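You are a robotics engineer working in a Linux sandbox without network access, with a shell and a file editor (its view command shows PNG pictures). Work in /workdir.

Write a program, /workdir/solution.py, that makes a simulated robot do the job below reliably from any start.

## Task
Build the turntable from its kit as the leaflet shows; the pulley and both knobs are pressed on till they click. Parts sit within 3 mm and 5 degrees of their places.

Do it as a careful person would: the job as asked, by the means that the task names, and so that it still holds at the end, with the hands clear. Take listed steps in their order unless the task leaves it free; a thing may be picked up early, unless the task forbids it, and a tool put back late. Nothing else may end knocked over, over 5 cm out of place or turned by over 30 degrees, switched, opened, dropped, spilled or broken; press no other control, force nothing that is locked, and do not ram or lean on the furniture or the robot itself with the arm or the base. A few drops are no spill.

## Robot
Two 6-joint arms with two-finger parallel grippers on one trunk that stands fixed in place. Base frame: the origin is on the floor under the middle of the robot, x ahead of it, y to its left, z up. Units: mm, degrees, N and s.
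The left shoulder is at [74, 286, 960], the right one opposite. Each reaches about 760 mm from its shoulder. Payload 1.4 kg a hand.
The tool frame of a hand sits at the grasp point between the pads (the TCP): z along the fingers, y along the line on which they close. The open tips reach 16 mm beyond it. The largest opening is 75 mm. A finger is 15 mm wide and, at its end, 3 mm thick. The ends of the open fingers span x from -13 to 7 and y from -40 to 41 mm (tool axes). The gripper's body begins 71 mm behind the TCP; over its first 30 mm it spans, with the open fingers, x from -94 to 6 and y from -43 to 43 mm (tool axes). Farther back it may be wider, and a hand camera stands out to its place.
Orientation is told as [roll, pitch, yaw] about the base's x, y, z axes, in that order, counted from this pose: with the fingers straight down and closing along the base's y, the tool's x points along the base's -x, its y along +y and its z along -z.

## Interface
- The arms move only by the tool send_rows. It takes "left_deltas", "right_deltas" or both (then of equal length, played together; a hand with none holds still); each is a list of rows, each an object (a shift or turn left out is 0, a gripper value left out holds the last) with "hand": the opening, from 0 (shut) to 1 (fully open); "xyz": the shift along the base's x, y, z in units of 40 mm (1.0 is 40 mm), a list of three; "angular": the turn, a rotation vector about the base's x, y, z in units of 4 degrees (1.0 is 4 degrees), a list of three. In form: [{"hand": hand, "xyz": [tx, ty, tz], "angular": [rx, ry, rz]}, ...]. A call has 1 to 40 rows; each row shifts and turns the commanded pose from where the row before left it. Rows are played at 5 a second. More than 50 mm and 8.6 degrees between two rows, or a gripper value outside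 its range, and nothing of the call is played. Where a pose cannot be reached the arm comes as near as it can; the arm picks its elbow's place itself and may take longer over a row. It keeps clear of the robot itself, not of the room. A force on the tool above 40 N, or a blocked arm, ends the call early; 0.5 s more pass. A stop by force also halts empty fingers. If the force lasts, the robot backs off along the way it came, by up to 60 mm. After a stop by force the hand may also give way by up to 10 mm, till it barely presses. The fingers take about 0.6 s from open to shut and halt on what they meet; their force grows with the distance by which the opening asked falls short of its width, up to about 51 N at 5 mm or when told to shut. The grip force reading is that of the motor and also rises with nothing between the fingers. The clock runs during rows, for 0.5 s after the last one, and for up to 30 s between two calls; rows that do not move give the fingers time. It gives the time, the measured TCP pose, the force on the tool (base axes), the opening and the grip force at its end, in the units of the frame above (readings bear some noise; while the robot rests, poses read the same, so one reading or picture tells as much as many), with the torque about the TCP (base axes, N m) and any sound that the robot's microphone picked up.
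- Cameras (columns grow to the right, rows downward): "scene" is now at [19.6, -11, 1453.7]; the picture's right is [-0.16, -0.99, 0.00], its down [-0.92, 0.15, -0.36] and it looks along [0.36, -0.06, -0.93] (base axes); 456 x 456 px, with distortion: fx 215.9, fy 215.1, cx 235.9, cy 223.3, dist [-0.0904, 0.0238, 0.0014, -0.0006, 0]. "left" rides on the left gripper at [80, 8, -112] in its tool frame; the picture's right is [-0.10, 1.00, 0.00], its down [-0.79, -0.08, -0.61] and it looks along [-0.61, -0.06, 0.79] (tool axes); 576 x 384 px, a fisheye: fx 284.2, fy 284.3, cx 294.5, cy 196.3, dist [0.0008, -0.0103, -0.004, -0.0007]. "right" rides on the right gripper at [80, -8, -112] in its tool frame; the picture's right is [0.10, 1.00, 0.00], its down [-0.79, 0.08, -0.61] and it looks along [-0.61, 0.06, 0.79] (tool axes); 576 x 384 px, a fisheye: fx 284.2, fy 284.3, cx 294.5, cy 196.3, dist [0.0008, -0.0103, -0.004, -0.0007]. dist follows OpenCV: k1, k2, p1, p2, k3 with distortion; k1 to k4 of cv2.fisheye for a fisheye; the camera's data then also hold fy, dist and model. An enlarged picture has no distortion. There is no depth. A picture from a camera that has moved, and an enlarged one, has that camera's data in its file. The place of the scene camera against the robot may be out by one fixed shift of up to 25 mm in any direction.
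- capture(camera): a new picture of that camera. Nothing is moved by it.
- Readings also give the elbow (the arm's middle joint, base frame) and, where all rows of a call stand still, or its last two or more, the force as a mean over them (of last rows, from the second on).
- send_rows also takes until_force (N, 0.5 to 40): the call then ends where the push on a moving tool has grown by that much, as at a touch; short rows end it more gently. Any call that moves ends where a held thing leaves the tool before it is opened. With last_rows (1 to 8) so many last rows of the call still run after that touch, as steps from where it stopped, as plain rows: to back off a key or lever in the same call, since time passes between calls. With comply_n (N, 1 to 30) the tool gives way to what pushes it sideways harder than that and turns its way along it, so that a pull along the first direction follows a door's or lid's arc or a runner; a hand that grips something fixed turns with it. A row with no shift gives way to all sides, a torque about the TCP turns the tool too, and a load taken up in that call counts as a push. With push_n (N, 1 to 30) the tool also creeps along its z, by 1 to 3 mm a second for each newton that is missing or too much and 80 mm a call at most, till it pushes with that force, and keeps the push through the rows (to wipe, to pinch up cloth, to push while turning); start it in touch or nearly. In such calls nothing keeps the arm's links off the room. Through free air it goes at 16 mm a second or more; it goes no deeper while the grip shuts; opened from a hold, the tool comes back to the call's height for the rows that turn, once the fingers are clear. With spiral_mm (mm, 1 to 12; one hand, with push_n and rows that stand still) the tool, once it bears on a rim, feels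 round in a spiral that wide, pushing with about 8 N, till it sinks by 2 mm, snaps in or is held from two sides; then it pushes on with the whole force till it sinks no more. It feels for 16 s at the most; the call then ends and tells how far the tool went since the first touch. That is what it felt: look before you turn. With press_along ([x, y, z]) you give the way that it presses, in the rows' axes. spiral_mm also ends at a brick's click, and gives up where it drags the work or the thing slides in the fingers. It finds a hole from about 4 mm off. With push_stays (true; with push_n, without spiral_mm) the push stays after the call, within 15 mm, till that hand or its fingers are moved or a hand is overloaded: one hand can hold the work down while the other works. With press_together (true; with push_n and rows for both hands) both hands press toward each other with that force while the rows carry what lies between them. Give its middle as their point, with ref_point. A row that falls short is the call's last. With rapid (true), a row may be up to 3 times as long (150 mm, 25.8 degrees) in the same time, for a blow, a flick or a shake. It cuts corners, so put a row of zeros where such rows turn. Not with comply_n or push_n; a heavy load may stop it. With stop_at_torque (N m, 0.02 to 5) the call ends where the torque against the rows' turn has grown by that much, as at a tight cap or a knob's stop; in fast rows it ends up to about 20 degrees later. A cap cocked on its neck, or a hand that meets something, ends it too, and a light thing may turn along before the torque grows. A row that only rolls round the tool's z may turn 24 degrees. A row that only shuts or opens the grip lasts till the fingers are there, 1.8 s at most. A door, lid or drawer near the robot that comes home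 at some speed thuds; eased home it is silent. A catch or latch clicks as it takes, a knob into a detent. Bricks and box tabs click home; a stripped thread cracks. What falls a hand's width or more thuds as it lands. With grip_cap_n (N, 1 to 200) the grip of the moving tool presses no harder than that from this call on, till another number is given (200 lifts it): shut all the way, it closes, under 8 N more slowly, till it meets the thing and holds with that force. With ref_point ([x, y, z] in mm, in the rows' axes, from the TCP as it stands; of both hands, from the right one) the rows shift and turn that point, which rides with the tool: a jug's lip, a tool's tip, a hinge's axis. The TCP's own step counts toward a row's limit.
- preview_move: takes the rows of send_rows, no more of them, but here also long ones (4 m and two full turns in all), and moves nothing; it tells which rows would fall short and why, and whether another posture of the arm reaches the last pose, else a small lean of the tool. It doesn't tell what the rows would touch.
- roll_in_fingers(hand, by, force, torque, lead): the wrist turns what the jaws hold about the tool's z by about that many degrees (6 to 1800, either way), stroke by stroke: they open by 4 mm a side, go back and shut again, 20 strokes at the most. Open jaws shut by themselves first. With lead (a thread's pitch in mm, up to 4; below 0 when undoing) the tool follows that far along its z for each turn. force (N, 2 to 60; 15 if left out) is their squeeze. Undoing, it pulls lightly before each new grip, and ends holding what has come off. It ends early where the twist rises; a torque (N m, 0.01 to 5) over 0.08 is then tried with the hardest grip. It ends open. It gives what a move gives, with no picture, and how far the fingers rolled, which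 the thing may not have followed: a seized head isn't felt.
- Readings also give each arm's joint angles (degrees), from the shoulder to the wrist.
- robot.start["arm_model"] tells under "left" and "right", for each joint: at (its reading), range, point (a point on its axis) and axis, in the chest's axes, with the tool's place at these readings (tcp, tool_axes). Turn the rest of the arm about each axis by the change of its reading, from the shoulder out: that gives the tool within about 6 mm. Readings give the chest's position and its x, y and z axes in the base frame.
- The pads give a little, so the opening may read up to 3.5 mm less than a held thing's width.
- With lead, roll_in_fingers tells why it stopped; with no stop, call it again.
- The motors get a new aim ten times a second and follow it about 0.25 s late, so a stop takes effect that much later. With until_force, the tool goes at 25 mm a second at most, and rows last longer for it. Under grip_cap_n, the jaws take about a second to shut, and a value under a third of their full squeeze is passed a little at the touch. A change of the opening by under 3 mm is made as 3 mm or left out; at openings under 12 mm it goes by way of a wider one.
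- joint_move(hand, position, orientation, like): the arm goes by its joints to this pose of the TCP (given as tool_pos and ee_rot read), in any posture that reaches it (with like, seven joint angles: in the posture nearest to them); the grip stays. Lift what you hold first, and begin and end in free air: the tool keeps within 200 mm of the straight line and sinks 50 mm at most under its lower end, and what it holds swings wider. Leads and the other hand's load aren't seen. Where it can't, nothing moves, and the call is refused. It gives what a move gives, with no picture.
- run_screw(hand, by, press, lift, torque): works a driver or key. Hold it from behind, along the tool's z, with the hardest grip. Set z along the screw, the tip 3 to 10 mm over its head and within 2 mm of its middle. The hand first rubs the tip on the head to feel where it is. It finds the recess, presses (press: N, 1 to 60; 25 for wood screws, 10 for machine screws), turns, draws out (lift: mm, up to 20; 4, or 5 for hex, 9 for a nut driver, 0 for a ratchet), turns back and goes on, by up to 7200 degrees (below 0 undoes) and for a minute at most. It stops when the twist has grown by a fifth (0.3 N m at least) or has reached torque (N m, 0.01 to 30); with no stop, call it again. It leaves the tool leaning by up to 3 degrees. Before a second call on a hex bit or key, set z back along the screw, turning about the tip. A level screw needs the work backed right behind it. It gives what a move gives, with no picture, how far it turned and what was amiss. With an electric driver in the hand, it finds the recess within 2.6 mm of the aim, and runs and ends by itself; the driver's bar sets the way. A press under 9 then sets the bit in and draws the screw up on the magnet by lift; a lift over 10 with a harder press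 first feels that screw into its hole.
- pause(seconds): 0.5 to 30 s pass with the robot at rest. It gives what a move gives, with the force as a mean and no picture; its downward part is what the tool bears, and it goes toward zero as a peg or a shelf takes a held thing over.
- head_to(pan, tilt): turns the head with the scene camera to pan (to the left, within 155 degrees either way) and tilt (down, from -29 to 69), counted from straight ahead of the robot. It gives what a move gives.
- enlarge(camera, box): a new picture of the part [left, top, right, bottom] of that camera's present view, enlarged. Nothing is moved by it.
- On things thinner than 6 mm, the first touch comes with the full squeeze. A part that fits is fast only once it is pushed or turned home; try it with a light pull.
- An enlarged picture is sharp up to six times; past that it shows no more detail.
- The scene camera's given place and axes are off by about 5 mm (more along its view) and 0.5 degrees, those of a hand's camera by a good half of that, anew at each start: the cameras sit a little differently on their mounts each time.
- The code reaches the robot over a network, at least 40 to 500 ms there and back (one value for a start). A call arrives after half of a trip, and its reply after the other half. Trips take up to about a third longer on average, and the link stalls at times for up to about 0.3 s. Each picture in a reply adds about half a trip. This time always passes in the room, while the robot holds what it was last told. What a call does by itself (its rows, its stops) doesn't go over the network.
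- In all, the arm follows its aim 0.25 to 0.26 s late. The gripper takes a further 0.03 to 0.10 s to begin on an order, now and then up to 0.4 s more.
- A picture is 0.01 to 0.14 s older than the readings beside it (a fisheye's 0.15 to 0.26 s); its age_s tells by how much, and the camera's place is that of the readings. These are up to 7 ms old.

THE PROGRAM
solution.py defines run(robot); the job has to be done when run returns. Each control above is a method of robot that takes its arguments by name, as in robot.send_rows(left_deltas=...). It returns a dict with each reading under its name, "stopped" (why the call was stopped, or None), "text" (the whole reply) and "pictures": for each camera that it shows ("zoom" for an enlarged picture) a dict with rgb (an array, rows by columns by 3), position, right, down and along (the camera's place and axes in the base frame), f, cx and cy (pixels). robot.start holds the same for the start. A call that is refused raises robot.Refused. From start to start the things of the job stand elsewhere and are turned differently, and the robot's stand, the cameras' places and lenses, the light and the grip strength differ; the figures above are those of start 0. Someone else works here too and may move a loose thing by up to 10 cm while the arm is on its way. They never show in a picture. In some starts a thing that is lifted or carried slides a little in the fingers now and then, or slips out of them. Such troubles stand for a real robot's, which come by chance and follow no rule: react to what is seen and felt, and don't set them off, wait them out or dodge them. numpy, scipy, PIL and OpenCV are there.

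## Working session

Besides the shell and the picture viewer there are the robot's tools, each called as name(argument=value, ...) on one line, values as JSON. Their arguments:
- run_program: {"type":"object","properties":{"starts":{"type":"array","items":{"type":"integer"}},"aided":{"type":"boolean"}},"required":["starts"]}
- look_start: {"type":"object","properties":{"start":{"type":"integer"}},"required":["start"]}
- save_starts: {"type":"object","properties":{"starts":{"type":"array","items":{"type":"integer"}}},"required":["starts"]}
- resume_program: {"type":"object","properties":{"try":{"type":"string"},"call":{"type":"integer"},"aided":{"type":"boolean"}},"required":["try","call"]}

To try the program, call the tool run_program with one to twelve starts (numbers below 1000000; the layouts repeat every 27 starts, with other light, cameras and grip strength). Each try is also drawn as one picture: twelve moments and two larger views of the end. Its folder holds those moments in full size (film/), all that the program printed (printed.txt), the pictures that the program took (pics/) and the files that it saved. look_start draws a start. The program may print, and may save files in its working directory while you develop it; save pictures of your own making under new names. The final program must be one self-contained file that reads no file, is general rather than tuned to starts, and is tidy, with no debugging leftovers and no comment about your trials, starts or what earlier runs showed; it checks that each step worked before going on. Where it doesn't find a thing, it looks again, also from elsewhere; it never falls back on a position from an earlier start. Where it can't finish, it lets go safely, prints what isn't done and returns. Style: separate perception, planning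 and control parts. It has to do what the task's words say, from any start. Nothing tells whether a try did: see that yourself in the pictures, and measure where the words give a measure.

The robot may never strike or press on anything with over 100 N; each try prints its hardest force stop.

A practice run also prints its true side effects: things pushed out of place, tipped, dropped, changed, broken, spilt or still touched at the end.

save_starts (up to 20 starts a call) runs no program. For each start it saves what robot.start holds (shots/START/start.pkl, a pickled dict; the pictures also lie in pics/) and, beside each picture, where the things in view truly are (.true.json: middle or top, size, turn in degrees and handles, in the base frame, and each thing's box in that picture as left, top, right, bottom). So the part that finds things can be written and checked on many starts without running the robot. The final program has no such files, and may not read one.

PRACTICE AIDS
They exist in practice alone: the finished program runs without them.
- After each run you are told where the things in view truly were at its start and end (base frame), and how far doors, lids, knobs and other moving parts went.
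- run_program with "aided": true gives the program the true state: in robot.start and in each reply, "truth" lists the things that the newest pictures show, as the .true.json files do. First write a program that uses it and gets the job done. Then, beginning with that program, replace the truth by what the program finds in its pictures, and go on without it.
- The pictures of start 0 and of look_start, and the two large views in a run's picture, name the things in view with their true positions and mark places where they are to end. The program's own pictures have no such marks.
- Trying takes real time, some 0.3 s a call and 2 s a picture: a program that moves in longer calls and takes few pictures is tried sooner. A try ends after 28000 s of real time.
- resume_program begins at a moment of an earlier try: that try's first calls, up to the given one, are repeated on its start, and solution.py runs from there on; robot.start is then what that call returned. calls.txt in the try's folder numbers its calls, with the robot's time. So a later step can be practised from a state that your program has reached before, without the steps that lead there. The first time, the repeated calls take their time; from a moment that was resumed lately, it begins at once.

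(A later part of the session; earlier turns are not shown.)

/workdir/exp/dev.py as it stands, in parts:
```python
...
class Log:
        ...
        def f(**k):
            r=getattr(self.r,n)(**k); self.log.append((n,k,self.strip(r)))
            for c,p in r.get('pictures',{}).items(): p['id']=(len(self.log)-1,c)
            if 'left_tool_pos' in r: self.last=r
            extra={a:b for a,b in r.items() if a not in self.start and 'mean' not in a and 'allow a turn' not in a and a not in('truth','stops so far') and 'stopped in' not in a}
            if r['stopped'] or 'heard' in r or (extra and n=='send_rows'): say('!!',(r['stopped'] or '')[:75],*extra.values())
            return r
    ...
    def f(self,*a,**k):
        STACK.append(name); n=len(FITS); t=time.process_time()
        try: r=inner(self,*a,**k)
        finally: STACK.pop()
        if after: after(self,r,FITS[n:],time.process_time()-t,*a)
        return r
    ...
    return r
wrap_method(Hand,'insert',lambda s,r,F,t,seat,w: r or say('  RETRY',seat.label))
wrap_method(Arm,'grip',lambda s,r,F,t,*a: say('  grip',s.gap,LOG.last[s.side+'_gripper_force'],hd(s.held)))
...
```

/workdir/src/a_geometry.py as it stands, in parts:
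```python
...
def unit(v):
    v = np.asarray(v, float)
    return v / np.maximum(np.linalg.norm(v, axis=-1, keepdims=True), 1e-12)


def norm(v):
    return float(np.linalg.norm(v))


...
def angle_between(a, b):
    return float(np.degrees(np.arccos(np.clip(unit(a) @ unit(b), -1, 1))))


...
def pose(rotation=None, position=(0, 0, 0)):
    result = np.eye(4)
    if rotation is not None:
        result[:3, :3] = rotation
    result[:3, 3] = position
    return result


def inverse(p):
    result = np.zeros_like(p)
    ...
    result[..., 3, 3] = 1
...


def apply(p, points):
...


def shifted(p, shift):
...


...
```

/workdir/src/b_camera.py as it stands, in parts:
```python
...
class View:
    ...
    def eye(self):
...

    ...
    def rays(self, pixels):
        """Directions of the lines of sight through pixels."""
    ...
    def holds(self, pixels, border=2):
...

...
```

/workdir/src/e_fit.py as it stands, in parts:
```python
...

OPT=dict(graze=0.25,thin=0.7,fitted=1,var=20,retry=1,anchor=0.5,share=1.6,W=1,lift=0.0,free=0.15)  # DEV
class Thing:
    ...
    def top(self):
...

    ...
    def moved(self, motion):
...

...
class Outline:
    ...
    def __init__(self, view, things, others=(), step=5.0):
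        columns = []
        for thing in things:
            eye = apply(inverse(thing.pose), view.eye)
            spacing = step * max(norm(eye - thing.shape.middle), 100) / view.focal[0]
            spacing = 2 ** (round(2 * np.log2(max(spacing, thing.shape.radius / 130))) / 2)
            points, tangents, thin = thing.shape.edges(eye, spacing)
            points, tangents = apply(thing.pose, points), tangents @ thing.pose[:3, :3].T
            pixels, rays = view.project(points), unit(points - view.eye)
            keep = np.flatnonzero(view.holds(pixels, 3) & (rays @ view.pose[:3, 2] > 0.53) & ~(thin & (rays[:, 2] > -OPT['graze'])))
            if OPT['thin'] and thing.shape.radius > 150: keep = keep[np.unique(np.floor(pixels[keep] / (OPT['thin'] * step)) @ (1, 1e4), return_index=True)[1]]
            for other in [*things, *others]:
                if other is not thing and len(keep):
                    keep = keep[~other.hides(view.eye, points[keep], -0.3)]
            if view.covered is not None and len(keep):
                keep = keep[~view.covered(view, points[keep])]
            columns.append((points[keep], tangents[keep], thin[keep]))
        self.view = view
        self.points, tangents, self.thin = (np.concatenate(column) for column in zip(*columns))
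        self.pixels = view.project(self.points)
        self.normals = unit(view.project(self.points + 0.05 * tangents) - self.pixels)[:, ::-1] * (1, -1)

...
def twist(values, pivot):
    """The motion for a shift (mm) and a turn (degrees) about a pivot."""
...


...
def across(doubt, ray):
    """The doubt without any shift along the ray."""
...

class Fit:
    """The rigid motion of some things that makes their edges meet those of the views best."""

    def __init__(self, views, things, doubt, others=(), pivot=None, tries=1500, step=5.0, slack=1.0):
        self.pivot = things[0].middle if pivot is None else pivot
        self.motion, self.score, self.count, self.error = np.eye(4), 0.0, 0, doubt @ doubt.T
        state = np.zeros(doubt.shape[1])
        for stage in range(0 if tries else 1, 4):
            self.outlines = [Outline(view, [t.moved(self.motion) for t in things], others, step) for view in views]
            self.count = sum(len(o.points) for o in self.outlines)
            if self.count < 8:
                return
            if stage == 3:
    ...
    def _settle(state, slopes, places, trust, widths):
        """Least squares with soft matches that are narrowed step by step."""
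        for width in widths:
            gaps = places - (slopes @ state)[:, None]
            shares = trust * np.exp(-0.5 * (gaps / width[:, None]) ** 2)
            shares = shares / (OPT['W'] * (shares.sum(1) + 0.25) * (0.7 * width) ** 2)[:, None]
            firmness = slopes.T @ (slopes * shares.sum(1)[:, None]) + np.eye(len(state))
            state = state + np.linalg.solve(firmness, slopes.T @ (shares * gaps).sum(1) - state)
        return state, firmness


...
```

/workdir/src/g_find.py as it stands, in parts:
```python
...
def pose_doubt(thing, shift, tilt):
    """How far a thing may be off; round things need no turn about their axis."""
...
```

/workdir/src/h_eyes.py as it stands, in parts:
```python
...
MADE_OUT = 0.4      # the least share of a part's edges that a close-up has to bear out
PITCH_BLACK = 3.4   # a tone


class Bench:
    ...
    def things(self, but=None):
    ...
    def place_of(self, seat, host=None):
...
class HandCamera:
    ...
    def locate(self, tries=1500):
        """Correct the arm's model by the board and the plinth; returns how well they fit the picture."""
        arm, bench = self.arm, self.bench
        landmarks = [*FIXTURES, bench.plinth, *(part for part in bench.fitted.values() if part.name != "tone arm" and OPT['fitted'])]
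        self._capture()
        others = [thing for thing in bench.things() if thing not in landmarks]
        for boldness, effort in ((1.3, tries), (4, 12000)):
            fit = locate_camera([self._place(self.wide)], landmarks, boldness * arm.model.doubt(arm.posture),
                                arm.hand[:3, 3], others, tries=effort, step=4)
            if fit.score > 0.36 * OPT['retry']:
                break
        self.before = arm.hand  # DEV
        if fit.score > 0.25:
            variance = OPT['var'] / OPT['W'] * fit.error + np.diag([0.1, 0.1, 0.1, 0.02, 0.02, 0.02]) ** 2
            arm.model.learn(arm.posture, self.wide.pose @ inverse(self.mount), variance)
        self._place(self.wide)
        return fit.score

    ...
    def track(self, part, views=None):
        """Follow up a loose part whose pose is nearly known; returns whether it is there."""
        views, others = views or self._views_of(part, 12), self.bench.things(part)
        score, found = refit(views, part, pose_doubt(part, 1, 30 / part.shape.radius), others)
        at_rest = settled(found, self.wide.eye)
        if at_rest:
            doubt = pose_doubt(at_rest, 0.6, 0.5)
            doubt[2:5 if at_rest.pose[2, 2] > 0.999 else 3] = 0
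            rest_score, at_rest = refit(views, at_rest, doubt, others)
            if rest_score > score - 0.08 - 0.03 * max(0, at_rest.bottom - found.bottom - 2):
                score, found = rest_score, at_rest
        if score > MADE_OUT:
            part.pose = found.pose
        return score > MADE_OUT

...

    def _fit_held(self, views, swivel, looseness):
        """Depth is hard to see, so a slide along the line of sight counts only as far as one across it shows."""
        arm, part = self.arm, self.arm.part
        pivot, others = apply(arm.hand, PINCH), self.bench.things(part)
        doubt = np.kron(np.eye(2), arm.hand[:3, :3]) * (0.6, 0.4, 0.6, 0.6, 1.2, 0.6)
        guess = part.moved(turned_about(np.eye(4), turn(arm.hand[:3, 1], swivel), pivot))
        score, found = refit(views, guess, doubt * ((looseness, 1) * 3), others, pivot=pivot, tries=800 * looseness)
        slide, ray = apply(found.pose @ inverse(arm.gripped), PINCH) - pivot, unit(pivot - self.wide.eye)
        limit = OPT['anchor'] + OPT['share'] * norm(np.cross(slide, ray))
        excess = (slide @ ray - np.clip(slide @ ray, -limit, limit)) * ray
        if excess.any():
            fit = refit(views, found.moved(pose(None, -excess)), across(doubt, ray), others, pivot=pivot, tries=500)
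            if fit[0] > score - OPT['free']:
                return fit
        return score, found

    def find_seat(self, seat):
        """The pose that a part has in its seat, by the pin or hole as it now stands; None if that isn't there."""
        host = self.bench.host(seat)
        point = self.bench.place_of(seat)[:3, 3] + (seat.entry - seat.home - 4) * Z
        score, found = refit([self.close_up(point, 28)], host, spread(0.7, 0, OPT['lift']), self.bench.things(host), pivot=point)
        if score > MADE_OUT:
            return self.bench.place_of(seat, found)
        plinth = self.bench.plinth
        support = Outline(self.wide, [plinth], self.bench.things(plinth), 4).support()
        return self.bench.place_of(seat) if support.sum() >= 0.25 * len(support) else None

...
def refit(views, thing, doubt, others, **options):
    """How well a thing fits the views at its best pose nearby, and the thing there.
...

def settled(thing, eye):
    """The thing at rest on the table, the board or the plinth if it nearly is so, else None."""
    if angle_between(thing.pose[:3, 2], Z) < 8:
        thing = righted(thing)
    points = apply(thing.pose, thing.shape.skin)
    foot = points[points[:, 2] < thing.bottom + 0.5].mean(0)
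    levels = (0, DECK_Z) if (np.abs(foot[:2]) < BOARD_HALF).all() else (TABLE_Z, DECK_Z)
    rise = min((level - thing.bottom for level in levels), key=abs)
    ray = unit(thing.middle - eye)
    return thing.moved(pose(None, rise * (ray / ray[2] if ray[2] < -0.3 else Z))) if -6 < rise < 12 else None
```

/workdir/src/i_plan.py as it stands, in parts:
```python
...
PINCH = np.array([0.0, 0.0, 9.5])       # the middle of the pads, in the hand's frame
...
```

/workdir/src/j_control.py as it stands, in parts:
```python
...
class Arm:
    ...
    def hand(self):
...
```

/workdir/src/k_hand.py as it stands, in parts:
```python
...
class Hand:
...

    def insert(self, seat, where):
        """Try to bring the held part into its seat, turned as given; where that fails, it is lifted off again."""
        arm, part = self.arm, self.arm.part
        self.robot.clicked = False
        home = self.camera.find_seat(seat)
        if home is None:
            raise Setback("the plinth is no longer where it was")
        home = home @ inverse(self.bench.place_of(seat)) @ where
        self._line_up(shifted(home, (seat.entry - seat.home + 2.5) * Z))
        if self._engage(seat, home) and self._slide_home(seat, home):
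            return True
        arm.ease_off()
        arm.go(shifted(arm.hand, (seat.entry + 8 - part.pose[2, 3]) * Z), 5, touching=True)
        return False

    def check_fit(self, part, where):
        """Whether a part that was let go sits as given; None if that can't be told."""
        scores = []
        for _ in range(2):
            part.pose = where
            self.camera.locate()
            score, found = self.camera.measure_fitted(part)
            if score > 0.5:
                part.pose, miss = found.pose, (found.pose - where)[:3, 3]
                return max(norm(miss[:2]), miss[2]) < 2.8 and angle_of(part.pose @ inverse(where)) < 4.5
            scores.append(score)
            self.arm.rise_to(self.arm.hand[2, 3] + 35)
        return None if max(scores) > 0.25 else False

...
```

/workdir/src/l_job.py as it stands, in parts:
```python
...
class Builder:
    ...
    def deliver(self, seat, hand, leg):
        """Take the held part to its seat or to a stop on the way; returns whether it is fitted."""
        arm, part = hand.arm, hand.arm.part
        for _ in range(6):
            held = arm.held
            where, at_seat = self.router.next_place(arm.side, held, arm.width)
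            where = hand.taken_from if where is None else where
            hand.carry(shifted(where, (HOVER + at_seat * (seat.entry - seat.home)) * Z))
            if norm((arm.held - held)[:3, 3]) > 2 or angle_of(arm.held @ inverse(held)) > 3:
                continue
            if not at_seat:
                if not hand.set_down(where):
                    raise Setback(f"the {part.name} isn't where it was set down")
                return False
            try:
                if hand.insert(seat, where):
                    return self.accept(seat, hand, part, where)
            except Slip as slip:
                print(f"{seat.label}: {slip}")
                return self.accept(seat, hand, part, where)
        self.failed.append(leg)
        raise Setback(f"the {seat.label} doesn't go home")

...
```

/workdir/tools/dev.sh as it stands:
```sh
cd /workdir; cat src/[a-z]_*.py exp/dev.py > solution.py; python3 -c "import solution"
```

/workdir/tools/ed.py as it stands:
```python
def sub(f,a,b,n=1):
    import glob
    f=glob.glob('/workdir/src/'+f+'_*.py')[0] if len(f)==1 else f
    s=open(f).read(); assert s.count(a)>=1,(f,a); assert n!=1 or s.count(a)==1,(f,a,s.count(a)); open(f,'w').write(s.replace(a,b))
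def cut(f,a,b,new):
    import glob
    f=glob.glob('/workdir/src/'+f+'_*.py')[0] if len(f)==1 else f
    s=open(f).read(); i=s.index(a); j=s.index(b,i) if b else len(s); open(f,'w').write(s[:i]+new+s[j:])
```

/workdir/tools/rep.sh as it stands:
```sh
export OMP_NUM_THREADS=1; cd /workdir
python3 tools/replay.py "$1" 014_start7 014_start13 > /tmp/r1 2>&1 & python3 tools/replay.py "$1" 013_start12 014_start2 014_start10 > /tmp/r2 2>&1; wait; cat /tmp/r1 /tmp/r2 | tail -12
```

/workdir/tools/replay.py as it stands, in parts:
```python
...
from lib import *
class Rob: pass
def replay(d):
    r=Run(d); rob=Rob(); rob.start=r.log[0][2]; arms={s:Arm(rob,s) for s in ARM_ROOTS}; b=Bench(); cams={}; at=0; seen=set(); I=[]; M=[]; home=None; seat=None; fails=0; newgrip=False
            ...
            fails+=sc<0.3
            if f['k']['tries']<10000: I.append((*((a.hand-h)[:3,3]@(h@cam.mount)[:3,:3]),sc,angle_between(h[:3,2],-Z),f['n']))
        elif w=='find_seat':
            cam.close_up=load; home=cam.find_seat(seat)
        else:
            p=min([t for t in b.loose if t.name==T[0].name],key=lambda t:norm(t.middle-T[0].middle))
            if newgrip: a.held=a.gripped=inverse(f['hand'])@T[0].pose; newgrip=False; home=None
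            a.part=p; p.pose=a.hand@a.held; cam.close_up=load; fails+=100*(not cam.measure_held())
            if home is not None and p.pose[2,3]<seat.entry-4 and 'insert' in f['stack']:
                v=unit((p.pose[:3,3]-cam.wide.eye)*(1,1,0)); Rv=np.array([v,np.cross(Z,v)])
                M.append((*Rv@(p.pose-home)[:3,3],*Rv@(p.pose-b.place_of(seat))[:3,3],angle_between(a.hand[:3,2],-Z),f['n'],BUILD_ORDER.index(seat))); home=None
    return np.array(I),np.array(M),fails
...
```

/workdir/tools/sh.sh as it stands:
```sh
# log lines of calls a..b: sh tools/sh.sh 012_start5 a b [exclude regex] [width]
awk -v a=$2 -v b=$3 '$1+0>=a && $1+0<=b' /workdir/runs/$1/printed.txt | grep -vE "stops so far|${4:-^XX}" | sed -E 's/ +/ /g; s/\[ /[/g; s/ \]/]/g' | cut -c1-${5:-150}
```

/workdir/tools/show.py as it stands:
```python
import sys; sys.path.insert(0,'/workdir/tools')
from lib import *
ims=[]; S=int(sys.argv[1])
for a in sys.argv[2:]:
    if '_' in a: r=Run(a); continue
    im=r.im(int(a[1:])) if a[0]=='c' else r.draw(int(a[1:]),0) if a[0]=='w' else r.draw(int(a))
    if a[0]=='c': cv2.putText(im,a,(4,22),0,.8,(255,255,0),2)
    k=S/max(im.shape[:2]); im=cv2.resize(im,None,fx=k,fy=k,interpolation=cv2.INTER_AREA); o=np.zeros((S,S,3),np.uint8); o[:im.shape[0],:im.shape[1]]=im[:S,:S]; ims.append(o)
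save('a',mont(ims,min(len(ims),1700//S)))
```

```bash
cd /workdir && python3 -c "
import pickle,numpy as np
np.set_printoptions(precision=1,suppress=True,linewidth=170)
I,M=pickle.load(open('/tmp/rep_014_start2.pkl','rb')); print(M); n=M[M[:,6]==5][0,5]; print(I[np.abs(I[:,5]-n)<40])
"; grep -n "#69[0-9]\|#7[0-3][0-9]" runs/014_start2/printed.txt | cut -c1-170 | head -30
```

```text
[[   0.    -0.4   -0.1    0.1   25.   167.     0. ]
 [   0.6   -0.6    0.9   -0.5   53.8  225.     1. ]
 [   0.5   -0.2    1.1   -0.1   26.7  296.     2. ]
 [   1.4   -0.2    1.8   -0.7   10.1  339.     3. ]
 [  -0.8    0.1   -0.1    0.5   17.   382.     4. ]
 [   3.2   -2.6    3.    -3.    61.   772.     5. ]
 [   0.8    0.3    0.6    0.4   45.2  809.     6. ]
 [  -0.2   -0.     0.    -0.1   20.   866.     7. ]
 [   0.1   -0.1    0.1   -0.1   30.2  900.     8. ]
 [   0.5   -0.6    0.9    0.3    4.2  934.     9. ]
 [   0.7    0.3    1.6   -0.2   45.2  971.    10. ]
 [  -1.3    0.4   -1.4    1.2   25.  1002.    11. ]
 [   0.6    1.     0.6    1.    24.7 1039.    12. ]
 [   0.4   -1.5    1.5   -0.7   30.6 1076.    13. ]]
[[ -0.4   0.4   0.1   0.6  61.  734. ]
 [ -0.8  -0.2   0.2   0.6  60.9 737. ]
 [ -0.2  -0.1   0.1   0.6  61.  740. ]
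 [ -0.   -0.    0.1   0.6  61.  743. ]
 [  0.1   0.7   0.6   0.6  62.5 746. ]
 [ -0.2   0.    0.    0.6  62.8 749. ]
 [  0.3  -0.3  -0.    0.6  62.7 752. ]
 [  0.4   0.2  -0.1   0.5  62.6 755. ]
 [ -0.8   0.2   0.3   0.5  62.4 758. ]
 [ -0.5   0.1   0.4   0.6  62.7 761. ]
 [  1.2   0.2  -0.7   0.6  61.1 764. ]
 [  0.1   0.    0.3   0.6  61.  768. ]
 [ -0.7  -0.1   0.3   0.5  61.1 771. ]
 [  0.6   1.4  -0.6   0.6  62.1 774. ]
 [  0.1  -1.    0.2   0.5  62.7 777. ]
 [  0.4   0.2   0.7   0.5  45.5 779. ]
 [  0.2  -0.2   0.3   0.5  45.  783. ]
 [ -0.1  -0.4  -0.1   0.5  44.9 786. ]
 [ -0.    0.1  -0.1   0.5  45.3 789. ]
 [  0.2   0.1   0.2   0.5  45.2 792. ]
 [ -1.2  -3.2  -0.8   0.5  45.3 795. ]
 [ -0.4   0.3   0.1   0.5  44.7 799. ]
 [  0.5  -0.3  -0.1   0.5  44.7 802. ]
 [ -0.1   0.6   0.1   0.5  44.9 805. ]
 [ -0.3  -0.1  -0.4   0.5  45.3 808. ]
 [ -0.3   1.   -0.3   0.6  45.3 811. ]]
321: 397  638     track True #690 0.47,0.46/288 [-174.1 -332.4   12. ] t89.7 free [-174.1 -332.5   13.1] t89.6
323: 400  643     loc #692 0.71/352 [-158.8 -332.5   43.8] d [-0.1  0.4 -0.5] 0.1 F [-0.2 -0.2 -0.3] gap 22.8
324: 401  643     held #693 0.46,0.52,0.58/369 [11.5 -0.4  8.7] ax[-61.   -0.2] at [-173.1 -332.8   42. ] t90.9
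326: 403  652     loc #696 0.54/941 [-113.8  -72.5   80.6] d [ 1.6 -0.4  1.2] 0.4 F [1.4 0.7 0.8] gap 22.8
327: 404  652     held #697 0.60,0.67/305 [ 7.4  0.4 15.9] ax[-61.   -0.3] at [-104.5  -68.7   66.3] t0.9
329: 406  655     loc #699 0.56/982 [-121.5  -76.    77.9] d [ 0.8 -0.6  0.3] 0.2 F [ 0.1 -0.4  0.6] gap 22.8
330: 407  655     held #700 0.64,0.64/326 [ 7.5  0.7 15.6] ax[-61.   -0.2] at [-112.3  -71.9   63.8] t0.1
331: 408  655   seat #702 0.48/224 [-116.9  -74.4   41.7] [-4.9 -2.3]
332: 410  659     loc #703 0.56/979 [-128.   -76.8   68.5] d [-0.2 -0.  -0. ] 0.1 F [-0.1  0.  -0.1] gap 22.8
333: 411  659     held #704 0.70,0.70/322 [ 7.3  0.7 16. ] ax[-61.   -0.2] at [-118.4  -72.6   54.3] t0.2
334: 413  661     loc #706 0.56/993 [-128.5  -76.9   68. ] d [-1.1  1.3  0. ] 0.3 F [ 1.  -0.5  0.6] gap 22.8
335: 414  661     held #707 0.68,0.68/321 [ 7.4  0.7 15.8] ax[-61.   -0.2] at [-119.1  -72.8   53.8] t0.1
336: 416  664     loc #709 0.55/970 [-126.9  -78.6   67.8] d [-0.2  0.2 -0.1] 0.1 F [-0.7  1.8  0.6] gap 22.8
337: 417  664     held #710 0.69,0.69/325 [ 7.5  0.7 15.6] ax[-61.   -0.3] at [-117.7  -74.5   53.7] t0.2
339: 419  667     loc #712 0.54/937 [-122.9  -75.8   66.1] d [ 1.  -0.6  0.8] 0.2 F [-0.9 -1.2  4. ] gap 22.8
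340: 420  667     held #713 0.65,0.65/321 [ 7.4  0.7 15.9] ax[-61.   -0.1] at [-113.1  -71.4   52.2] t1.5
342: 422  670     loc #715 0.53/934 [-126.   -79.2   66. ] d [ 0.7 -0.8 -0.3] 0.2 F [0.2 0.3 1.6] gap 22.8
343: 423  670     held #716 0.65,0.65/329 [ 7.6  0.7 15.4] ax[-61.   -0.2] at [-116.7  -74.9   52.1] t1.8
345: 425  673     loc #718 0.53/950 [-126.3  -79.    66. ] d [ 0.2 -0.2  0.2] 0.1 F [ 0.7 -0.9  0.6] gap 22.8
346: 426  673     held #719 0.61,0.61/325 [ 7.5  0.7 15.7] ax[-61.   -0.2] at [-116.7  -74.8   52.1] t1.6
348: 428  677     loc #721 0.54/953 [-126.4  -77.7   65.9] d [ 0.3 -0.1  0.2] 0.1 F [1.3 0.4 2.6] gap 22.8
349: 429  677     held #722 0.64,0.64/323 [ 7.6  0.7 15.6] ax[-61.   -0.3] at [-116.9  -73.5   52. ] t1.7
351: 431  681     loc #724 0.53/962 [-127.5  -78.4   65.9] d [-0.1  0.4  0.1] 0.1 F [-0.1  0.   2.7] gap 22.8
352: 432  681     held #725 0.69,0.69/327 [ 7.6  0.7 15.5] ax[-61.   -0.2] at [-118.1  -74.2   52. ] t1.5
354: 434  685     loc #727 0.54/952 [-125.9  -79.2   65.9] d [ 0.7 -0.4  0.1] 0.1 F [0.  1.2 1.2] gap 22.8
355: 435  685     held #728 0.66,0.66/326 [ 7.6  0.7 15.6] ax[-61.   -0.2] at [-116.4  -74.9   52. ] t1.7
359: 439  692     loc #730 0.56/953 [-123.   -76.6   78.7] d [-0.9  0.9 -0.2] 0.3 F [-0.1 -0.2 -0.5] gap 22.8
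360: 440  692     held #731 0.67,0.67/323 [ 7.5  0.7 15.7] ax[-61.   -0.2] at [-113.6  -72.4   64.6] t0.4
361: 441  692   seat #733 0.48/223 [-117.   -74.6   41.7] [-5.  -2.5]
362: 443  695     loc #734 0.56/1001 [-125.9  -79.9   68.7] d [ 0.2 -0.4  0.4] 0.1 F [ 0.2 -0.3  0.7] gap 22.8
```

```bash
cd /workdir && sh tools/sh.sh 014_start2 468 495 "loc" 150; python3 tools/show.py 420 014_start2 770 773 776 778
```

```text
 468 720 held #759 0.68,0.68/327 [7.6 0.7 15.6] ax[-61. -0.2] at [-116.3 -76.5 52.] t1.5
 468 720 lower to 4.8 at [4. 3.2 10.3] [1.1 -1. -0.2] F [0.2 -0.1 2.5] 
 471 724 held #762 0.64,0.64/327 [7.6 0.7 15.6] ax[-61. -0.2] at [-116.7 -74. 52.] t1.8
 471 724 lower to 4.8 at [4.3 3.8 10.3] [1.3 -1.2 -0.3] F [0.1 0.2 1.7] 
 473 728 RETRY volume knob
 473 728 next [-112. -72.1 41.7] t0.0 lean 61 True 0.0s
 476 730 held #765 0.63,0.63/325 [7.5 0.7 15.7] ax[-61. -0.3] at [-113.3 -71.2 63.3] t0.0
 477 730 seat #767 0.41/229 [-109.7 -71.2 41.7] [2.3 0.9]
 480 733 held #769 0.70,0.70/320 [7.3 0.7 16.] ax[-61. -0.3] at [-109.2 -70.7 54.7] t0.0
 480 733 lined [0.4 0.5 0.2] [0. 0. 0.1] 1
 483 737 held #772 0.56,0.56/279 [7.2 0.7 16.1] ax[-60.9 -0.3] at [-109. -71.2 46.3] t0.1
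 483 737 lower to 4.8 at [0.6 0. 4.6] [0.1 -0. 0.1] F [0.1 0.2 0.2] 
 484 740 lower to 0.1 at [1.2 1.1 1.8] [0.3 -0.5 0.] F [-3.8 -2.9 3.8] 
 485 741 !! snap
 485 741 lower to -4.5 at [2.5 -0.3 -0.4] [0. -1.2 -0.8] F [-12.1 -6.4 12.9] CLICK
 487 741 held #775 0.60,0.60/307 [8.2 0.8 13.9] ax[-61.1 -0.6] at [-110.5 -71.7 42.6] t1.1
 492 749 check knob True #778 0.53/362 [2.1 0.2 0.8] 2.9
 492 749 leg idler right [8.1 -0. 17.6] ax[-45. 0.] lean 45 cost 7.3 b 0 0.1s
 495 756 track True #781 0.89,0.89/274 [-120.7 -418.5 0.] t0.0 free [-120.6 -418.5 -0.] t0.2
 495 756 kinds idler 0.83 ring 0.15
 495 756 inspect True #780 0.89,0.89,0.89/274 idler [-120.7 -418.5 0.] t0.0
 495 756 leg idler right [8.1 -0. 17.6] ax[-45. 0.] lean 45 cost 6.9 b 0 0.1s
```

View /workdir/v/a.png

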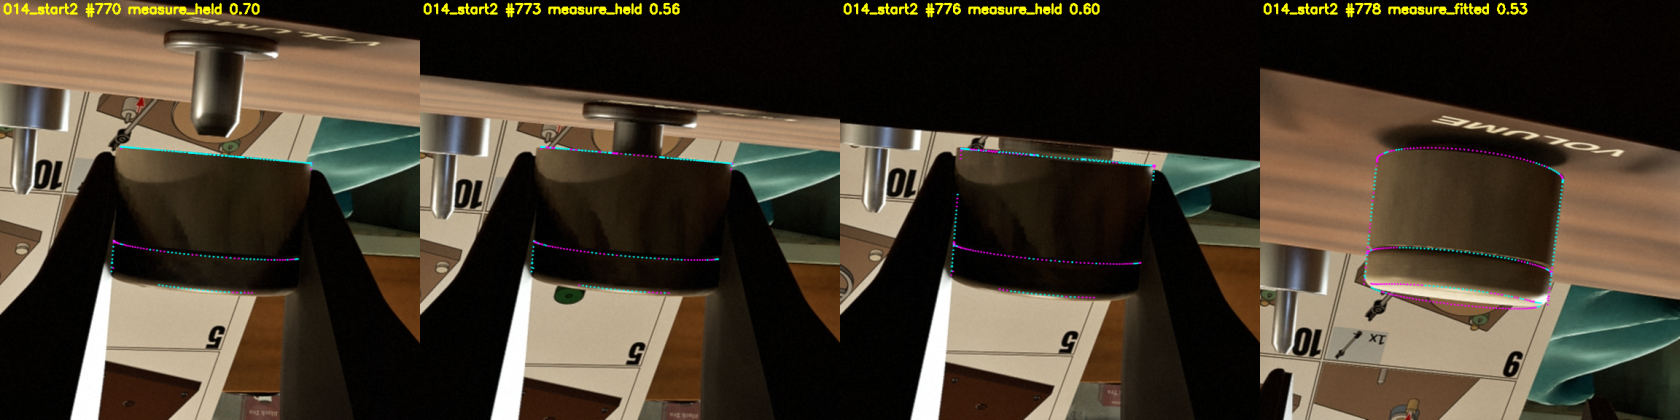

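```bash
cd /workdir && python3 - <<'EOF'
s=open('tools/replay.py').read()
s=s.replace("            if home is not None and p.pose","            if RANGE[0]<=f['n']<=RANGE[1]: print(f['n'],'%.2f'%cam.score,a.held[:3,3],a.gripped[:3,3],p.pose[:3,3],'t%.1f'%angle_between(p.pose[:3,2],Z),'hand',(a.hand-f['hand'])[:3,3],None if home is None else home[:2,3],'eye',cam.wide.eye.round())\n            if home is not None and p.pose")
s=s.replace("class Rob: pass","class Rob: pass\nRANGE=getattr(lib,'RANGE',(0,0))")
open('tools/replay.py','w').write(s)
EOF
OMP_NUM_THREADS=1 python3 tools/replay.py "OPT.update(W=10,lift=0.4);RANGE=(690,778)" 014_start2 | cut -c1-190 | sed -n '1,6p;22,40p'
```

```text
693 0.69 [ 7.84  0.08 14.83] [ 9.74 -0.   14.12] [-172.82 -332.47   35.13] t89.8 hand [ 0.17 -0.05  0.22] None eye [-170. -341.  187.]
697 0.77 [ 7.38  0.14 15.53] [ 9.74 -0.   14.12] [-104.94  -69.02   66.59] t0.5 hand [-0.26  0.06  0.08] None eye [-245. -129.   68.]
700 0.73 [ 7.3   0.01 15.56] [ 9.74 -0.   14.12] [-112.39  -72.47   64.09] t1.5 hand [-0.33  0.08  0.1 ] None eye [-253. -132.   64.]
704 0.75 [ 7.35 -0.09 15.54] [ 9.74 -0.   14.12] [-118.54  -73.54   54.46] t1.2 hand [-0.03 -0.02 -0.01] [-111.8   -72.18] eye [-259. -133.   54.]
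707 0.79 [ 7.77  0.05 15.22] [ 9.74 -0.   14.12] [-119.4   -73.72   53.76] t0.2 hand [ 0.11 -0.08 -0.06] [-111.8   -72.18] eye [-259. -134.   54.]
710 0.76 [ 7.73 -0.39 15.25] [ 9.74 -0.   14.12] [-117.7   -75.76   53.65] t0.3 hand [ 0.02 -0.07 -0.01] [-111.8   -72.18] eye [-258. -135.   54.]
759 0.78 [ 7.21 -2.27 16.25] [ 9.74 -0.   14.12] [-114.86  -78.96   52.02] t1.6 hand [-0.31  0.1   0.06] [-111.83  -72.57] eye [-257. -137.   48.]
762 0.70 [ 7.26 -2.18 16.2 ] [ 9.74 -0.   14.12] [-115.36  -76.44   52.06] t1.9 hand [-0.32  0.06  0.09] [-111.83  -72.57] eye [-257. -134.   48.]
765 0.77 [ 7.16 -2.27 16.38] [ 9.74 -0.   14.12] [-111.64  -73.83   63.29] t0.1 hand [-0.07 -0.09  0.02] [-111.83  -72.57] eye [-253. -132.   63.]
769 0.78 [ 7.07 -2.29 16.51] [ 9.74 -0.   14.12] [-107.81  -73.25   54.72] t0.1 hand [-0.19  0.06  0.05] [-111.98  -72.57] eye [-250. -132.   55.]
772 0.63 [ 7.21 -2.25 16.24] [ 9.74 -0.   14.12] [-108.04  -73.71   46.32] t0.2 hand [-0.16  0.19  0.02] [-111.98  -72.57] eye [-250. -132.   46.]
775 0.64 [ 7.05 -2.   16.13] [ 9.74 -0.   14.12] [-107.34  -73.34   42.71] t1.2 hand [-0.22  0.08  0.11] None eye [-249. -130.   39.]
014_start2 innov 1.22 1.48 score 0.59 min 0.46 fails 0 miss [1.1  0.89] nominal [1.27 0.98] worst volume@60:3.2 pulley@10:1.4 tone a@24:-1.3 46s
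```

```bash
cd /workdir && cat > /tmp/e.py <<'EOF'
exec(open('tools/ed.py').read())
cut('h',"    def _fit_held(","    def find_seat",'''    def _fit_held(self, views, swivel, looseness):
        """Depth is hard to see, so a slide along the line of sight counts only as far as one across it shows."""
        arm, part = self.arm, self.arm.part
        pivot, closing, others = apply(arm.hand, PINCH), arm.hand[:3, 1], self.bench.things(part)
        doubt = np.kron(np.eye(2), arm.hand[:3, :3]) * (0.6, 0.4, 0.6, 0.6, 1.2, 0.6)

        def slide_of(thing):
            return apply(thing.pose @ inverse(arm.gripped), PINCH) - pivot

        guess = part.moved(twist(np.concatenate([-(slide_of(part) @ closing) * closing, swivel * closing]), pivot))
        score, found = refit(views, guess, doubt * ((looseness, 1) * 3), others, pivot=pivot, tries=800 * looseness)
        slide, ray = slide_of(found), unit(pivot - self.wide.eye)
        limit = OPT['anchor'] + OPT['share'] * norm(np.cross(slide, ray))
        excess = (slide @ ray - np.clip(slide @ ray, -limit, limit)) * ray
        if excess.any():
            fit = refit(views, found.moved(pose(None, -excess)), across(doubt, ray), others, pivot=pivot, tries=500)
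            if fit[0] > score - OPT['free']:
                return fit
        return score, found

''')
EOF
python3 /tmp/e.py && sh tools/dev.sh && sh tools/rep.sh "OPT.update(W=10,lift=0.4)"; sh tools/sh.sh 014_start7 1160 1200 "XX" 170
```

```text
014_start7 innov 1.85 2.19 score 0.53 min 0.33 fails 500 miss [0.96 0.43] nominal [0.97 0.59] worst tone k@38:2.4 rest@9:1.5 idler@56:1.3 83s
014_start13 innov 1.56 2.81 score 0.58 min 0.45 fails 0 miss [0.77 0.41] nominal [0.75 0.54] worst spindl@71:1.6 motor@48:1.3 rest@0:1.2 42s
013_start12 innov 1.43 1.85 score 0.58 min 0.41 fails 0 miss [0.76 0.59] nominal [0.9  0.56] worst idler@46:-1.4 rest@0:1.2 platte@24:-1.2 47s
014_start2 innov 1.22 1.48 score 0.59 min 0.46 fails 0 miss [0.97 0.59] nominal [1.17 0.62] worst volume@60:2.4 tone a@24:-1.4 pulley@10:1.3 52s
014_start10 innov 1.13 1.28 score 0.63 min 0.47 fails 0 miss [0.76 0.48] nominal [0.75 0.55] worst spindl@25:1.7 tone k@24:-1.1 tone a@20:-1.0 44s
1161 1314 loc #1216 0.48/631 [94. -239.4 27.] d [-2.4 2.5 2.1] 0.6 F [0.1 0.3 -0.1] gap 51.7
1162 1314 track True #1217 0.74,0.56/602 [97.5 -240.1 3.6] t1.1 free [97.5 -240.1 3.6] t1.1
1164 1315 loc #1219 0.48/624 [94.6 -241.2 25.8] d [-2.5 -0.2 -0.7] 0.0 F [-0.7 0.3 0.6] gap 51.7
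1165 1315 track True #1220 0.74,0.57/614 [97.5 -239.9 3.8] t1.2 free [97.5 -239.9 3.8] t1.2
1167 1317 loc #1222 0.48/625 [94.4 -241. 27.1] d [-0.4 -0.5 0.7] 0.2 F [-0.4 -0.2 0.4] gap 51.7
1168 1317 track True #1223 0.75,0.57/613 [97.4 -239.8 3.8] t1.3 free [97.4 -239.8 3.8] t1.3
1170 1318 loc #1225 0.69/628 [92.8 -242.6 23.] d [-1.7 -2.1 -2.9] 0.7 F [0.3 -0.3 1.3] gap 51.7
1171 1318 track True #1226 0.75,0.74/614 [94.9 -240.1 0.] t0.0 free [94.9 -240.6 -0.3] t0.9
1173 1320 loc #1228 0.69/622 [91.3 -239.6 21.1] d [-0.2 1.3 -0.5] 0.1 F [-0.7 -1.2 -0.1] gap 51.7
1174 1320 track True #1229 0.73,0.73/597 [94.9 -240.2 0.] t0.0 free [94.9 -240.4 -0.2] t0.3
1175 1321 grip 21.1 51.8 [-0.7 -0. 21.6] ax[4.9 0.]
1177 1323 loc #1231 0.68/717 [86.7 -238.8 40.8] d [-2.5 0.8 -3.4] 0.4 F [0.3 0.1 -1.6] gap 21.1
1178 1323 held #1232 0.30,0.33,0.30,0.30,0.17,0.31/344 [-0.7 -0. 21.6] ax[4.9 0.] at [87. -237.8 19.2] t0.7
1179 1323 loc #1238 0.68/717 [86.7 -238.8 40.8] d [-0. 0. -0.1] 0.0 F [0.3 0.1 -1.6] gap 21.1
1180 1323 held #1239 0.32,0.32,0.31,0.31,0.15,0.30/341 [-0.7 -0. 21.6] ax[4.9 0.] at [87. -237.8 19.2] t0.7
1180 1323 SETBACK the tone arm can't be made out in the fingers
1181 1328 next [-104.9 -338.7 0.] t0.0 lean 5 False 0.1s
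1183 1333 loc #1245 0.61/718 [-99.8 -334.6 39.4] d [2.1 1.8 0.] 0.6 F [0.3 0.5 -0.4] gap 21.1
1184 1333 held #1246 0.17,0.30,0.30,0.29,0.15,0.25/348 [-0.7 -0. 21.6] ax[4.9 0.] at [-100.7 -334.1 17.8] t0.4
1186 1336 loc #1252 0.62/657 [-103.3 -339.3 26.] d [0.5 0.4 0.2] 0.1 F [0. 0.4 -0.2] gap 21.1
1187 1336 held #1253 0.29,0.31,0.30,0.30,0.15,0.32/331 [-0.7 -0. 21.6] ax[4.9 0.] at [-104.2 -338.8 4.4] t0.2
1189 1338 loc #1259 0.61/638 [-104. -339.4 21.4] d [-0.2 -0.1 0.4] 0.1 F [0.8 -0.3 2.5] gap 21.1
1190 1338 held #1260 0.29,0.30,0.29,0.31,0.15,0.29/254 [-0.7 -0. 21.6] ax[4.9 0.] at [-104.9 -338.8 -0.2] t0.2
1190 1338 lower to -1.5 at [-0. -0.1 -0.2] [-0.1 -0.2 -0.2] F [0.8 -0.3 2.5] 
1194 1343 loc #1266 0.62/721 [-104.4 -339.2 47.3] d [0.8 0.5 -0.9] 0.2 F [0. -0.5 -0.2] gap 40.1
1195 1343 track False #1268 0.38,0.38/438 [-106.4 -337.6 -0.7] t0.6 free [-106.4 -337.6 -0.7] t0.6
1195 1343 inspect False #1267 0.38,0.38,0.38/438 tone arm [-106.4 -337.6 -0.7] t0.6
```

```bash
cd /workdir && python3 tools/show.py 560 014_start7 w1222 w1225 1229 w1232 1232 w1268
```

```text
(no output)
```

View /workdir/v/a.png

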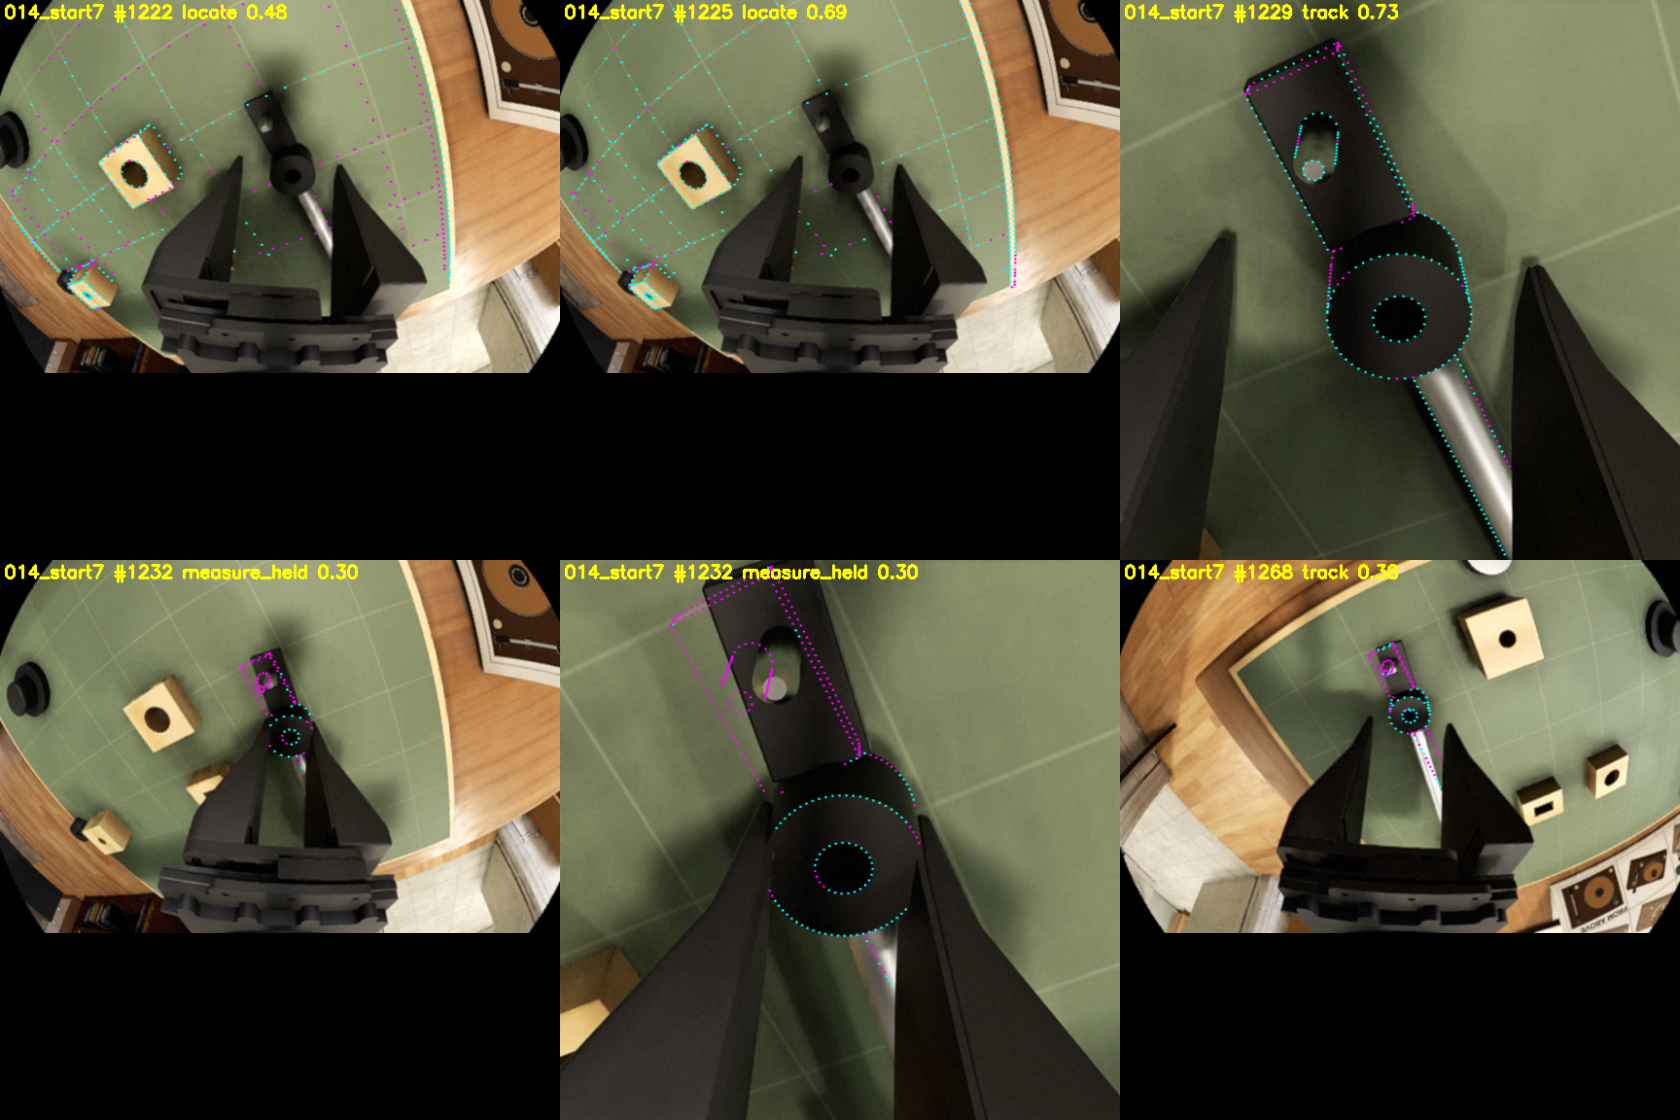

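```bash
cd /workdir && cat > /tmp/e.py <<'EOF'
exec(open('tools/ed.py').read())
cut('h',"        for boldness, effort in","        self.before = arm.hand",'''        fit, bold = (Fit([self.wide], landmarks, boldness * arm.model.doubt(arm.posture), others, arm.hand[:3, 3], effort, 4)
                     for boldness, effort in ((1.3, tries), (OPT['bold'], 12000)))
        if bold.score > fit.score + OPT['retry']:
            fit = bold
''')
sub('h',"self.wide.pose @ inverse(self.mount), variance)","inverse(fit.motion) @ arm.hand, variance)")
sub('e',"retry=1,","retry=0.03,bold=3.5,")
sub('e',"W=1,lift=0.0","W=10,lift=0.4")
sub('h',"""        score, found = refit(views, guess, doubt * ((looseness, 1) * 3), others, pivot=pivot, tries=800 * looseness)
""","""        spin = np.concatenate([np.zeros(3), 1.4 * (looseness - 1) * (part.name == "tone arm") * part.pose[:3, 2]])
        loose = np.column_stack([doubt * ((looseness, 1) * 3), spin])
        score, found = refit(views, guess, loose, others, pivot=pivot, tries=800 * looseness)
""")
EOF
python3 /tmp/e.py && sh tools/dev.sh && for r in 014_start7 014_start13 013_start12 014_start2 014_start10; do cp /tmp/rep_$r.pkl /tmp/old_$r.pkl; done; sh tools/rep.sh "OPT.update()"; python3 -c "
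import pickle,numpy as np
np.set_printoptions(precision=2,suppress=True,linewidth=170)
for r in '014_start7 014_start13 013_start12 014_start2 014_start10'.split():
    I,M=pickle.load(open('/tmp/rep_%s.pkl'%r,'rb')); J,_=pickle.load(open('/tmp/old_%s.pkl'%r,'rb')); d=I[:,3]-J[:,3]; print(r,len(d),(d>0.04).sum(),(d<-0.04).sum(),I[d>0.04,5].astype(int),I[d<-0.04,5].astype(int))
"
```

```text
014_start7 innov 2.01 2.24 score 0.54 min 0.38 fails 0 miss [0.86 0.43] nominal [0.9  0.51] worst tone a@20:1.9 rest@9:1.5 idler@56:1.4 171s
014_start13 innov 1.56 2.81 score 0.58 min 0.45 fails 0 miss [0.8  0.41] nominal [0.78 0.54] worst spindl@71:1.8 motor@48:1.3 rest@0:1.2 125s
013_start12 innov 1.46 1.88 score 0.58 min 0.42 fails 0 miss [0.73 0.57] nominal [0.89 0.56] worst rest@0:1.2 platte@24:-1.2 idler@46:-1.1 92s
014_start2 innov 1.22 1.51 score 0.59 min 0.46 fails 0 miss [0.98 0.57] nominal [1.17 0.59] worst volume@60:2.6 tone a@24:-1.4 pulley@10:1.3 137s
014_start10 innov 1.13 1.28 score 0.63 min 0.47 fails 0 miss [0.76 0.48] nominal [0.75 0.55] worst spindl@25:1.7 tone k@24:-1.1 tone a@20:-1.0 135s
014_start7 346 22 0 [ 149  153  675  683  690  697  704  711  818  820  822  825  829  832  971  993 1201 1205 1209 1216 1219 1222] []
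014_start13 189 0 0 [] []
013_start12 211 0 0 [] []
014_start2 226 2 0 [948 951] []
014_start10 206 0 0 [] []
```

```bash
cd /workdir && cat > /tmp/e.py <<'EOF'
exec(open('tools/ed.py').read())
import re
s=open('src/e_fit.py').read(); s=re.sub(r"OPT=dict.*\n","",s); open('src/e_fit.py','w').write(s)
cut('e',"            keep = np.flatnonzero(view.holds","            for other in [*things",'''            grazing = thin & (rays[:, 2] > -0.25)
            keep = np.flatnonzero(view.holds(pixels, 3) & (rays @ view.pose[:3, 2] > 0.53) & ~grazing)
            if thing.shape.radius > 150:
                keep = keep[np.unique(np.floor(pixels[keep] / (0.7 * step)) @ (1, 1e4), return_index=True)[1]]
''')
sub('e',"OPT['W'] *","Fit.ALIKE *")
sub('e','''meet those of the views best."""
''','''meet those of the views best."""

    ALIKE = 10      # so many neighbouring edge points err alike, and count as one
''')
sub('h',"OPT['var'] / OPT['W'] * fit.error","2 * fit.error")
sub('h',"(OPT['bold'], 12000)","(3.5, 12000)")
sub('h',"OPT['retry']","0.03")
sub('h'," and OPT['fitted']","")
sub('h',"OPT['anchor'] + OPT['share'] *","0.5 + 1.6 *")
sub('h',"OPT['free']","0.15")
sub('h',"OPT['lift']","0.4")
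cut('h',"        at_rest = settled(found","            rest_score, at_rest",'''        ray = unit(found.middle - self.wide.eye)
        at_rest = settled(found, ray)
        if at_rest:
            doubt = pose_doubt(at_rest, 0.6, 0.5)
            if ray[2] < -GRAZING:
                doubt[2] = 0
            if at_rest.pose[2, 2] > 0.999:
                doubt[3:5] = 0
''')
sub('h',"def settled(thing, eye):","def settled(thing, ray):")
sub('h','''the plinth if it nearly is so, else None."""''','''the plinth if it nearly is so, else None.

    It is moved there along the ray by which it is seen, unless that only grazes the top.
    """''')
cut('h',"    ray = unit(thing.middle - eye)",None,'''    if not -6 < rise < 12:
        return None
    return thing.moved(pose(None, rise * ray / ray[2])) if ray[2] < -GRAZING else thing
''')
sub('h',"PITCH_BLACK = 3.4   # a tone\n","PITCH_BLACK = 3.4   # a tone\nGRAZING = 0.4       # a ray that falls by less than this share tells little by where it meets a level top\n")
sub('k',"return max(norm(miss[:2]), miss[2]) < 2.8 and","return norm(miss[:2]) < 5 and miss[2] < 3.3 and")
sub('k',"def insert(self, seat, where):","def insert(self, seat, where, beyond):")
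sub('k','''it is lifted off again."""''','''it is lifted off again.

        It is aimed that far beyond where the camera sees the seat.
        """''')
sub('k',"        home = home @ inverse(self.bench.place_of(seat)) @ where\n","""        away = unit((home[:3, 3] - self.camera.wide.eye) * (1, 1, 0))
        home = shifted(home @ inverse(self.bench.place_of(seat)) @ where, beyond * away)
""")
sub('l',"        for _ in range(6):\n            held = arm.held","        for beyond in (0, 0, 2.5, -2.5, 0):\n            held = arm.held")
sub('l',"hand.insert(seat, where)","hand.insert(seat, where, beyond)")
sub('exp/dev.py',"lambda s,r,F,t,seat,w: r or","lambda s,r,F,t,seat,*a: r or")
EOF
python3 /tmp/e.py; grep -n OPT src/*; sh tools/sh.sh 014_start10 535 556 "XX" 170; sh tools/sh.sh 014_start2 540 552 "XX" 170;  sh tools/sh.sh 014_start2 574 584 "XX" 170
```

```text
 535 812 track True #445 0.76,0.76/262 [238.8 -292.9 4.9] t89.6 free [238.6 -292.9 4.9] t89.5
 537 815 loc #447 0.90/180 [237.2 -295.1 12.8] d [-0. -0. -0.1] 0.0 F [-1.4 -0.1 0.3] gap 26.0
 538 815 track True #448 0.78,0.77/251 [238.4 -293. 4.9] t89.7 free [238.2 -293.1 4.9] t89.6
 540 817 loc #450 0.90/180 [237.2 -295.1 12.8] d [-0. -0.1 -0.1] 0.0 F [0.4 -0.3 -0.9] gap 26.0
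 541 817 track True #451 0.76,0.75/250 [238.4 -293.1 4.9] t89.6 free [238.3 -293.1 4.9] t89.6
 543 820 loc #453 0.90/180 [237.4 -294.9 13.] d [0. -0.4 -0.2] 0.1 F [0.1 0.1 -0.4] gap 26.0
 544 820 track True #454 0.76,0.76/248 [238.3 -292.9 4.9] t89.6 free [238.3 -292.9 4.9] t89.6
 545 823 grip 14.5 59.0 [5.6 -0. 7.2] ax[-135.2 0.1]
 547 825 loc #456 0.94/158 [236.8 -295. 37.5] d [-0.2 -0.3 -0.5] 0.1 F [-0.8 -0.3 -1.3] gap 14.5
 548 825 held #457 0.82,0.82/150 [5.9 0.2 6.8] ax[-135.4 0.3] at [237.6 -293.2 28.7] t89.9
 548 825 next [-101.1 -341.8 14.] t90.0 lean 45 False 0.1s
 549 833 travel LACK 13.5
 550 833 loc #459 0.61/769 [-100.4 -339.9 38.3] d [0.4 -1. 0.8] 0.3 F [0. -0.2 0.1] gap 14.5
 551 833 held #460 0.73,0.73/151 [5.6 0.2 7.3] ax[-135.4 -0.2] at [-99.6 -340.9 29.2] t90.1
 553 836 loc #462 0.61/694 [-101.5 -340.3 27.2] d [-0. 0. -0.2] 0.3 F [-0.6 -0.6 -0.2] gap 14.5
 554 836 held #463 0.72,0.72/150 [5.5 0.2 7.5] ax[-135.4 -0.2] at [-100.7 -341.4 18.] t90.4
 556 839 loc #465 0.60/682 [-100.9 -341.3 22.8] d [0.3 -0.2 0.2] 0.1 F [0.8 -0.1 0.9] gap 14.5
 541 828 loc #820 0.64/282 [-61.9 299.6 31.9] d [-0.3 0.1 -0.1] 0.3 F [0. -0.1 1.2] gap 39.8
 542 828 track True #821 0.78,0.76/1402 [-90.4 300.4 0.] t0.0 free [-90.5 300.3 0.3] t0.2
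 544 830 loc #823 0.65/265 [-61.9 301.3 20.2] d [-0.2 -0.2 -0.1] 0.1 F [-0.2 0.2 0.] gap 39.8
 545 830 track True #824 0.78,0.75/1556 [-90.4 300.5 0.] t0.0 free [-90.5 300.4 0.3] t0.2
 546 833 grip 11.6 51.9 [28.4 0. 19.8] ax[-0.2 -0.2]
 547 835 !! stopped in row 7 (left hand): the held thing left the tool; the commanded p
 548 837 SETBACK the platter slipped out of the fingers
 574 881 loc #836 0.51/307 [-60.9 302.9 20.6] d [-0.1 0.1 -0.1] 0.1 F [0. 0.3 -0.3] gap 40.0
 575 881 track True #837 0.80,0.77/1697 [-86.1 302.3 0.] t0.0 free [-86.4 302.3 0.3] t0.2
 576 884 grip 11.6 52.0 [30.8 -0. 10.9] ax[-19.9 -0.1]
 578 886 loc #839 0.55/400 [-62.6 302.2 43.1] d [-0.4 -0.3 -0.7] 0.1 F [0. 0. -3.7] gap 11.6
 579 886 held #840 0.83,0.83/1561 [30.9 -0. 10.4] ax[-19.9 0.1] at [-88.3 302. 23.] t0.5
 579 886 next [-31.8 34.9 56.] t0.0 lean 20 True 0.0s
 580 890 !! stopped in row 8 (left hand): the held thing left the tool; the commanded p
 581 891 SETBACK the platter slipped out of the fingers
```

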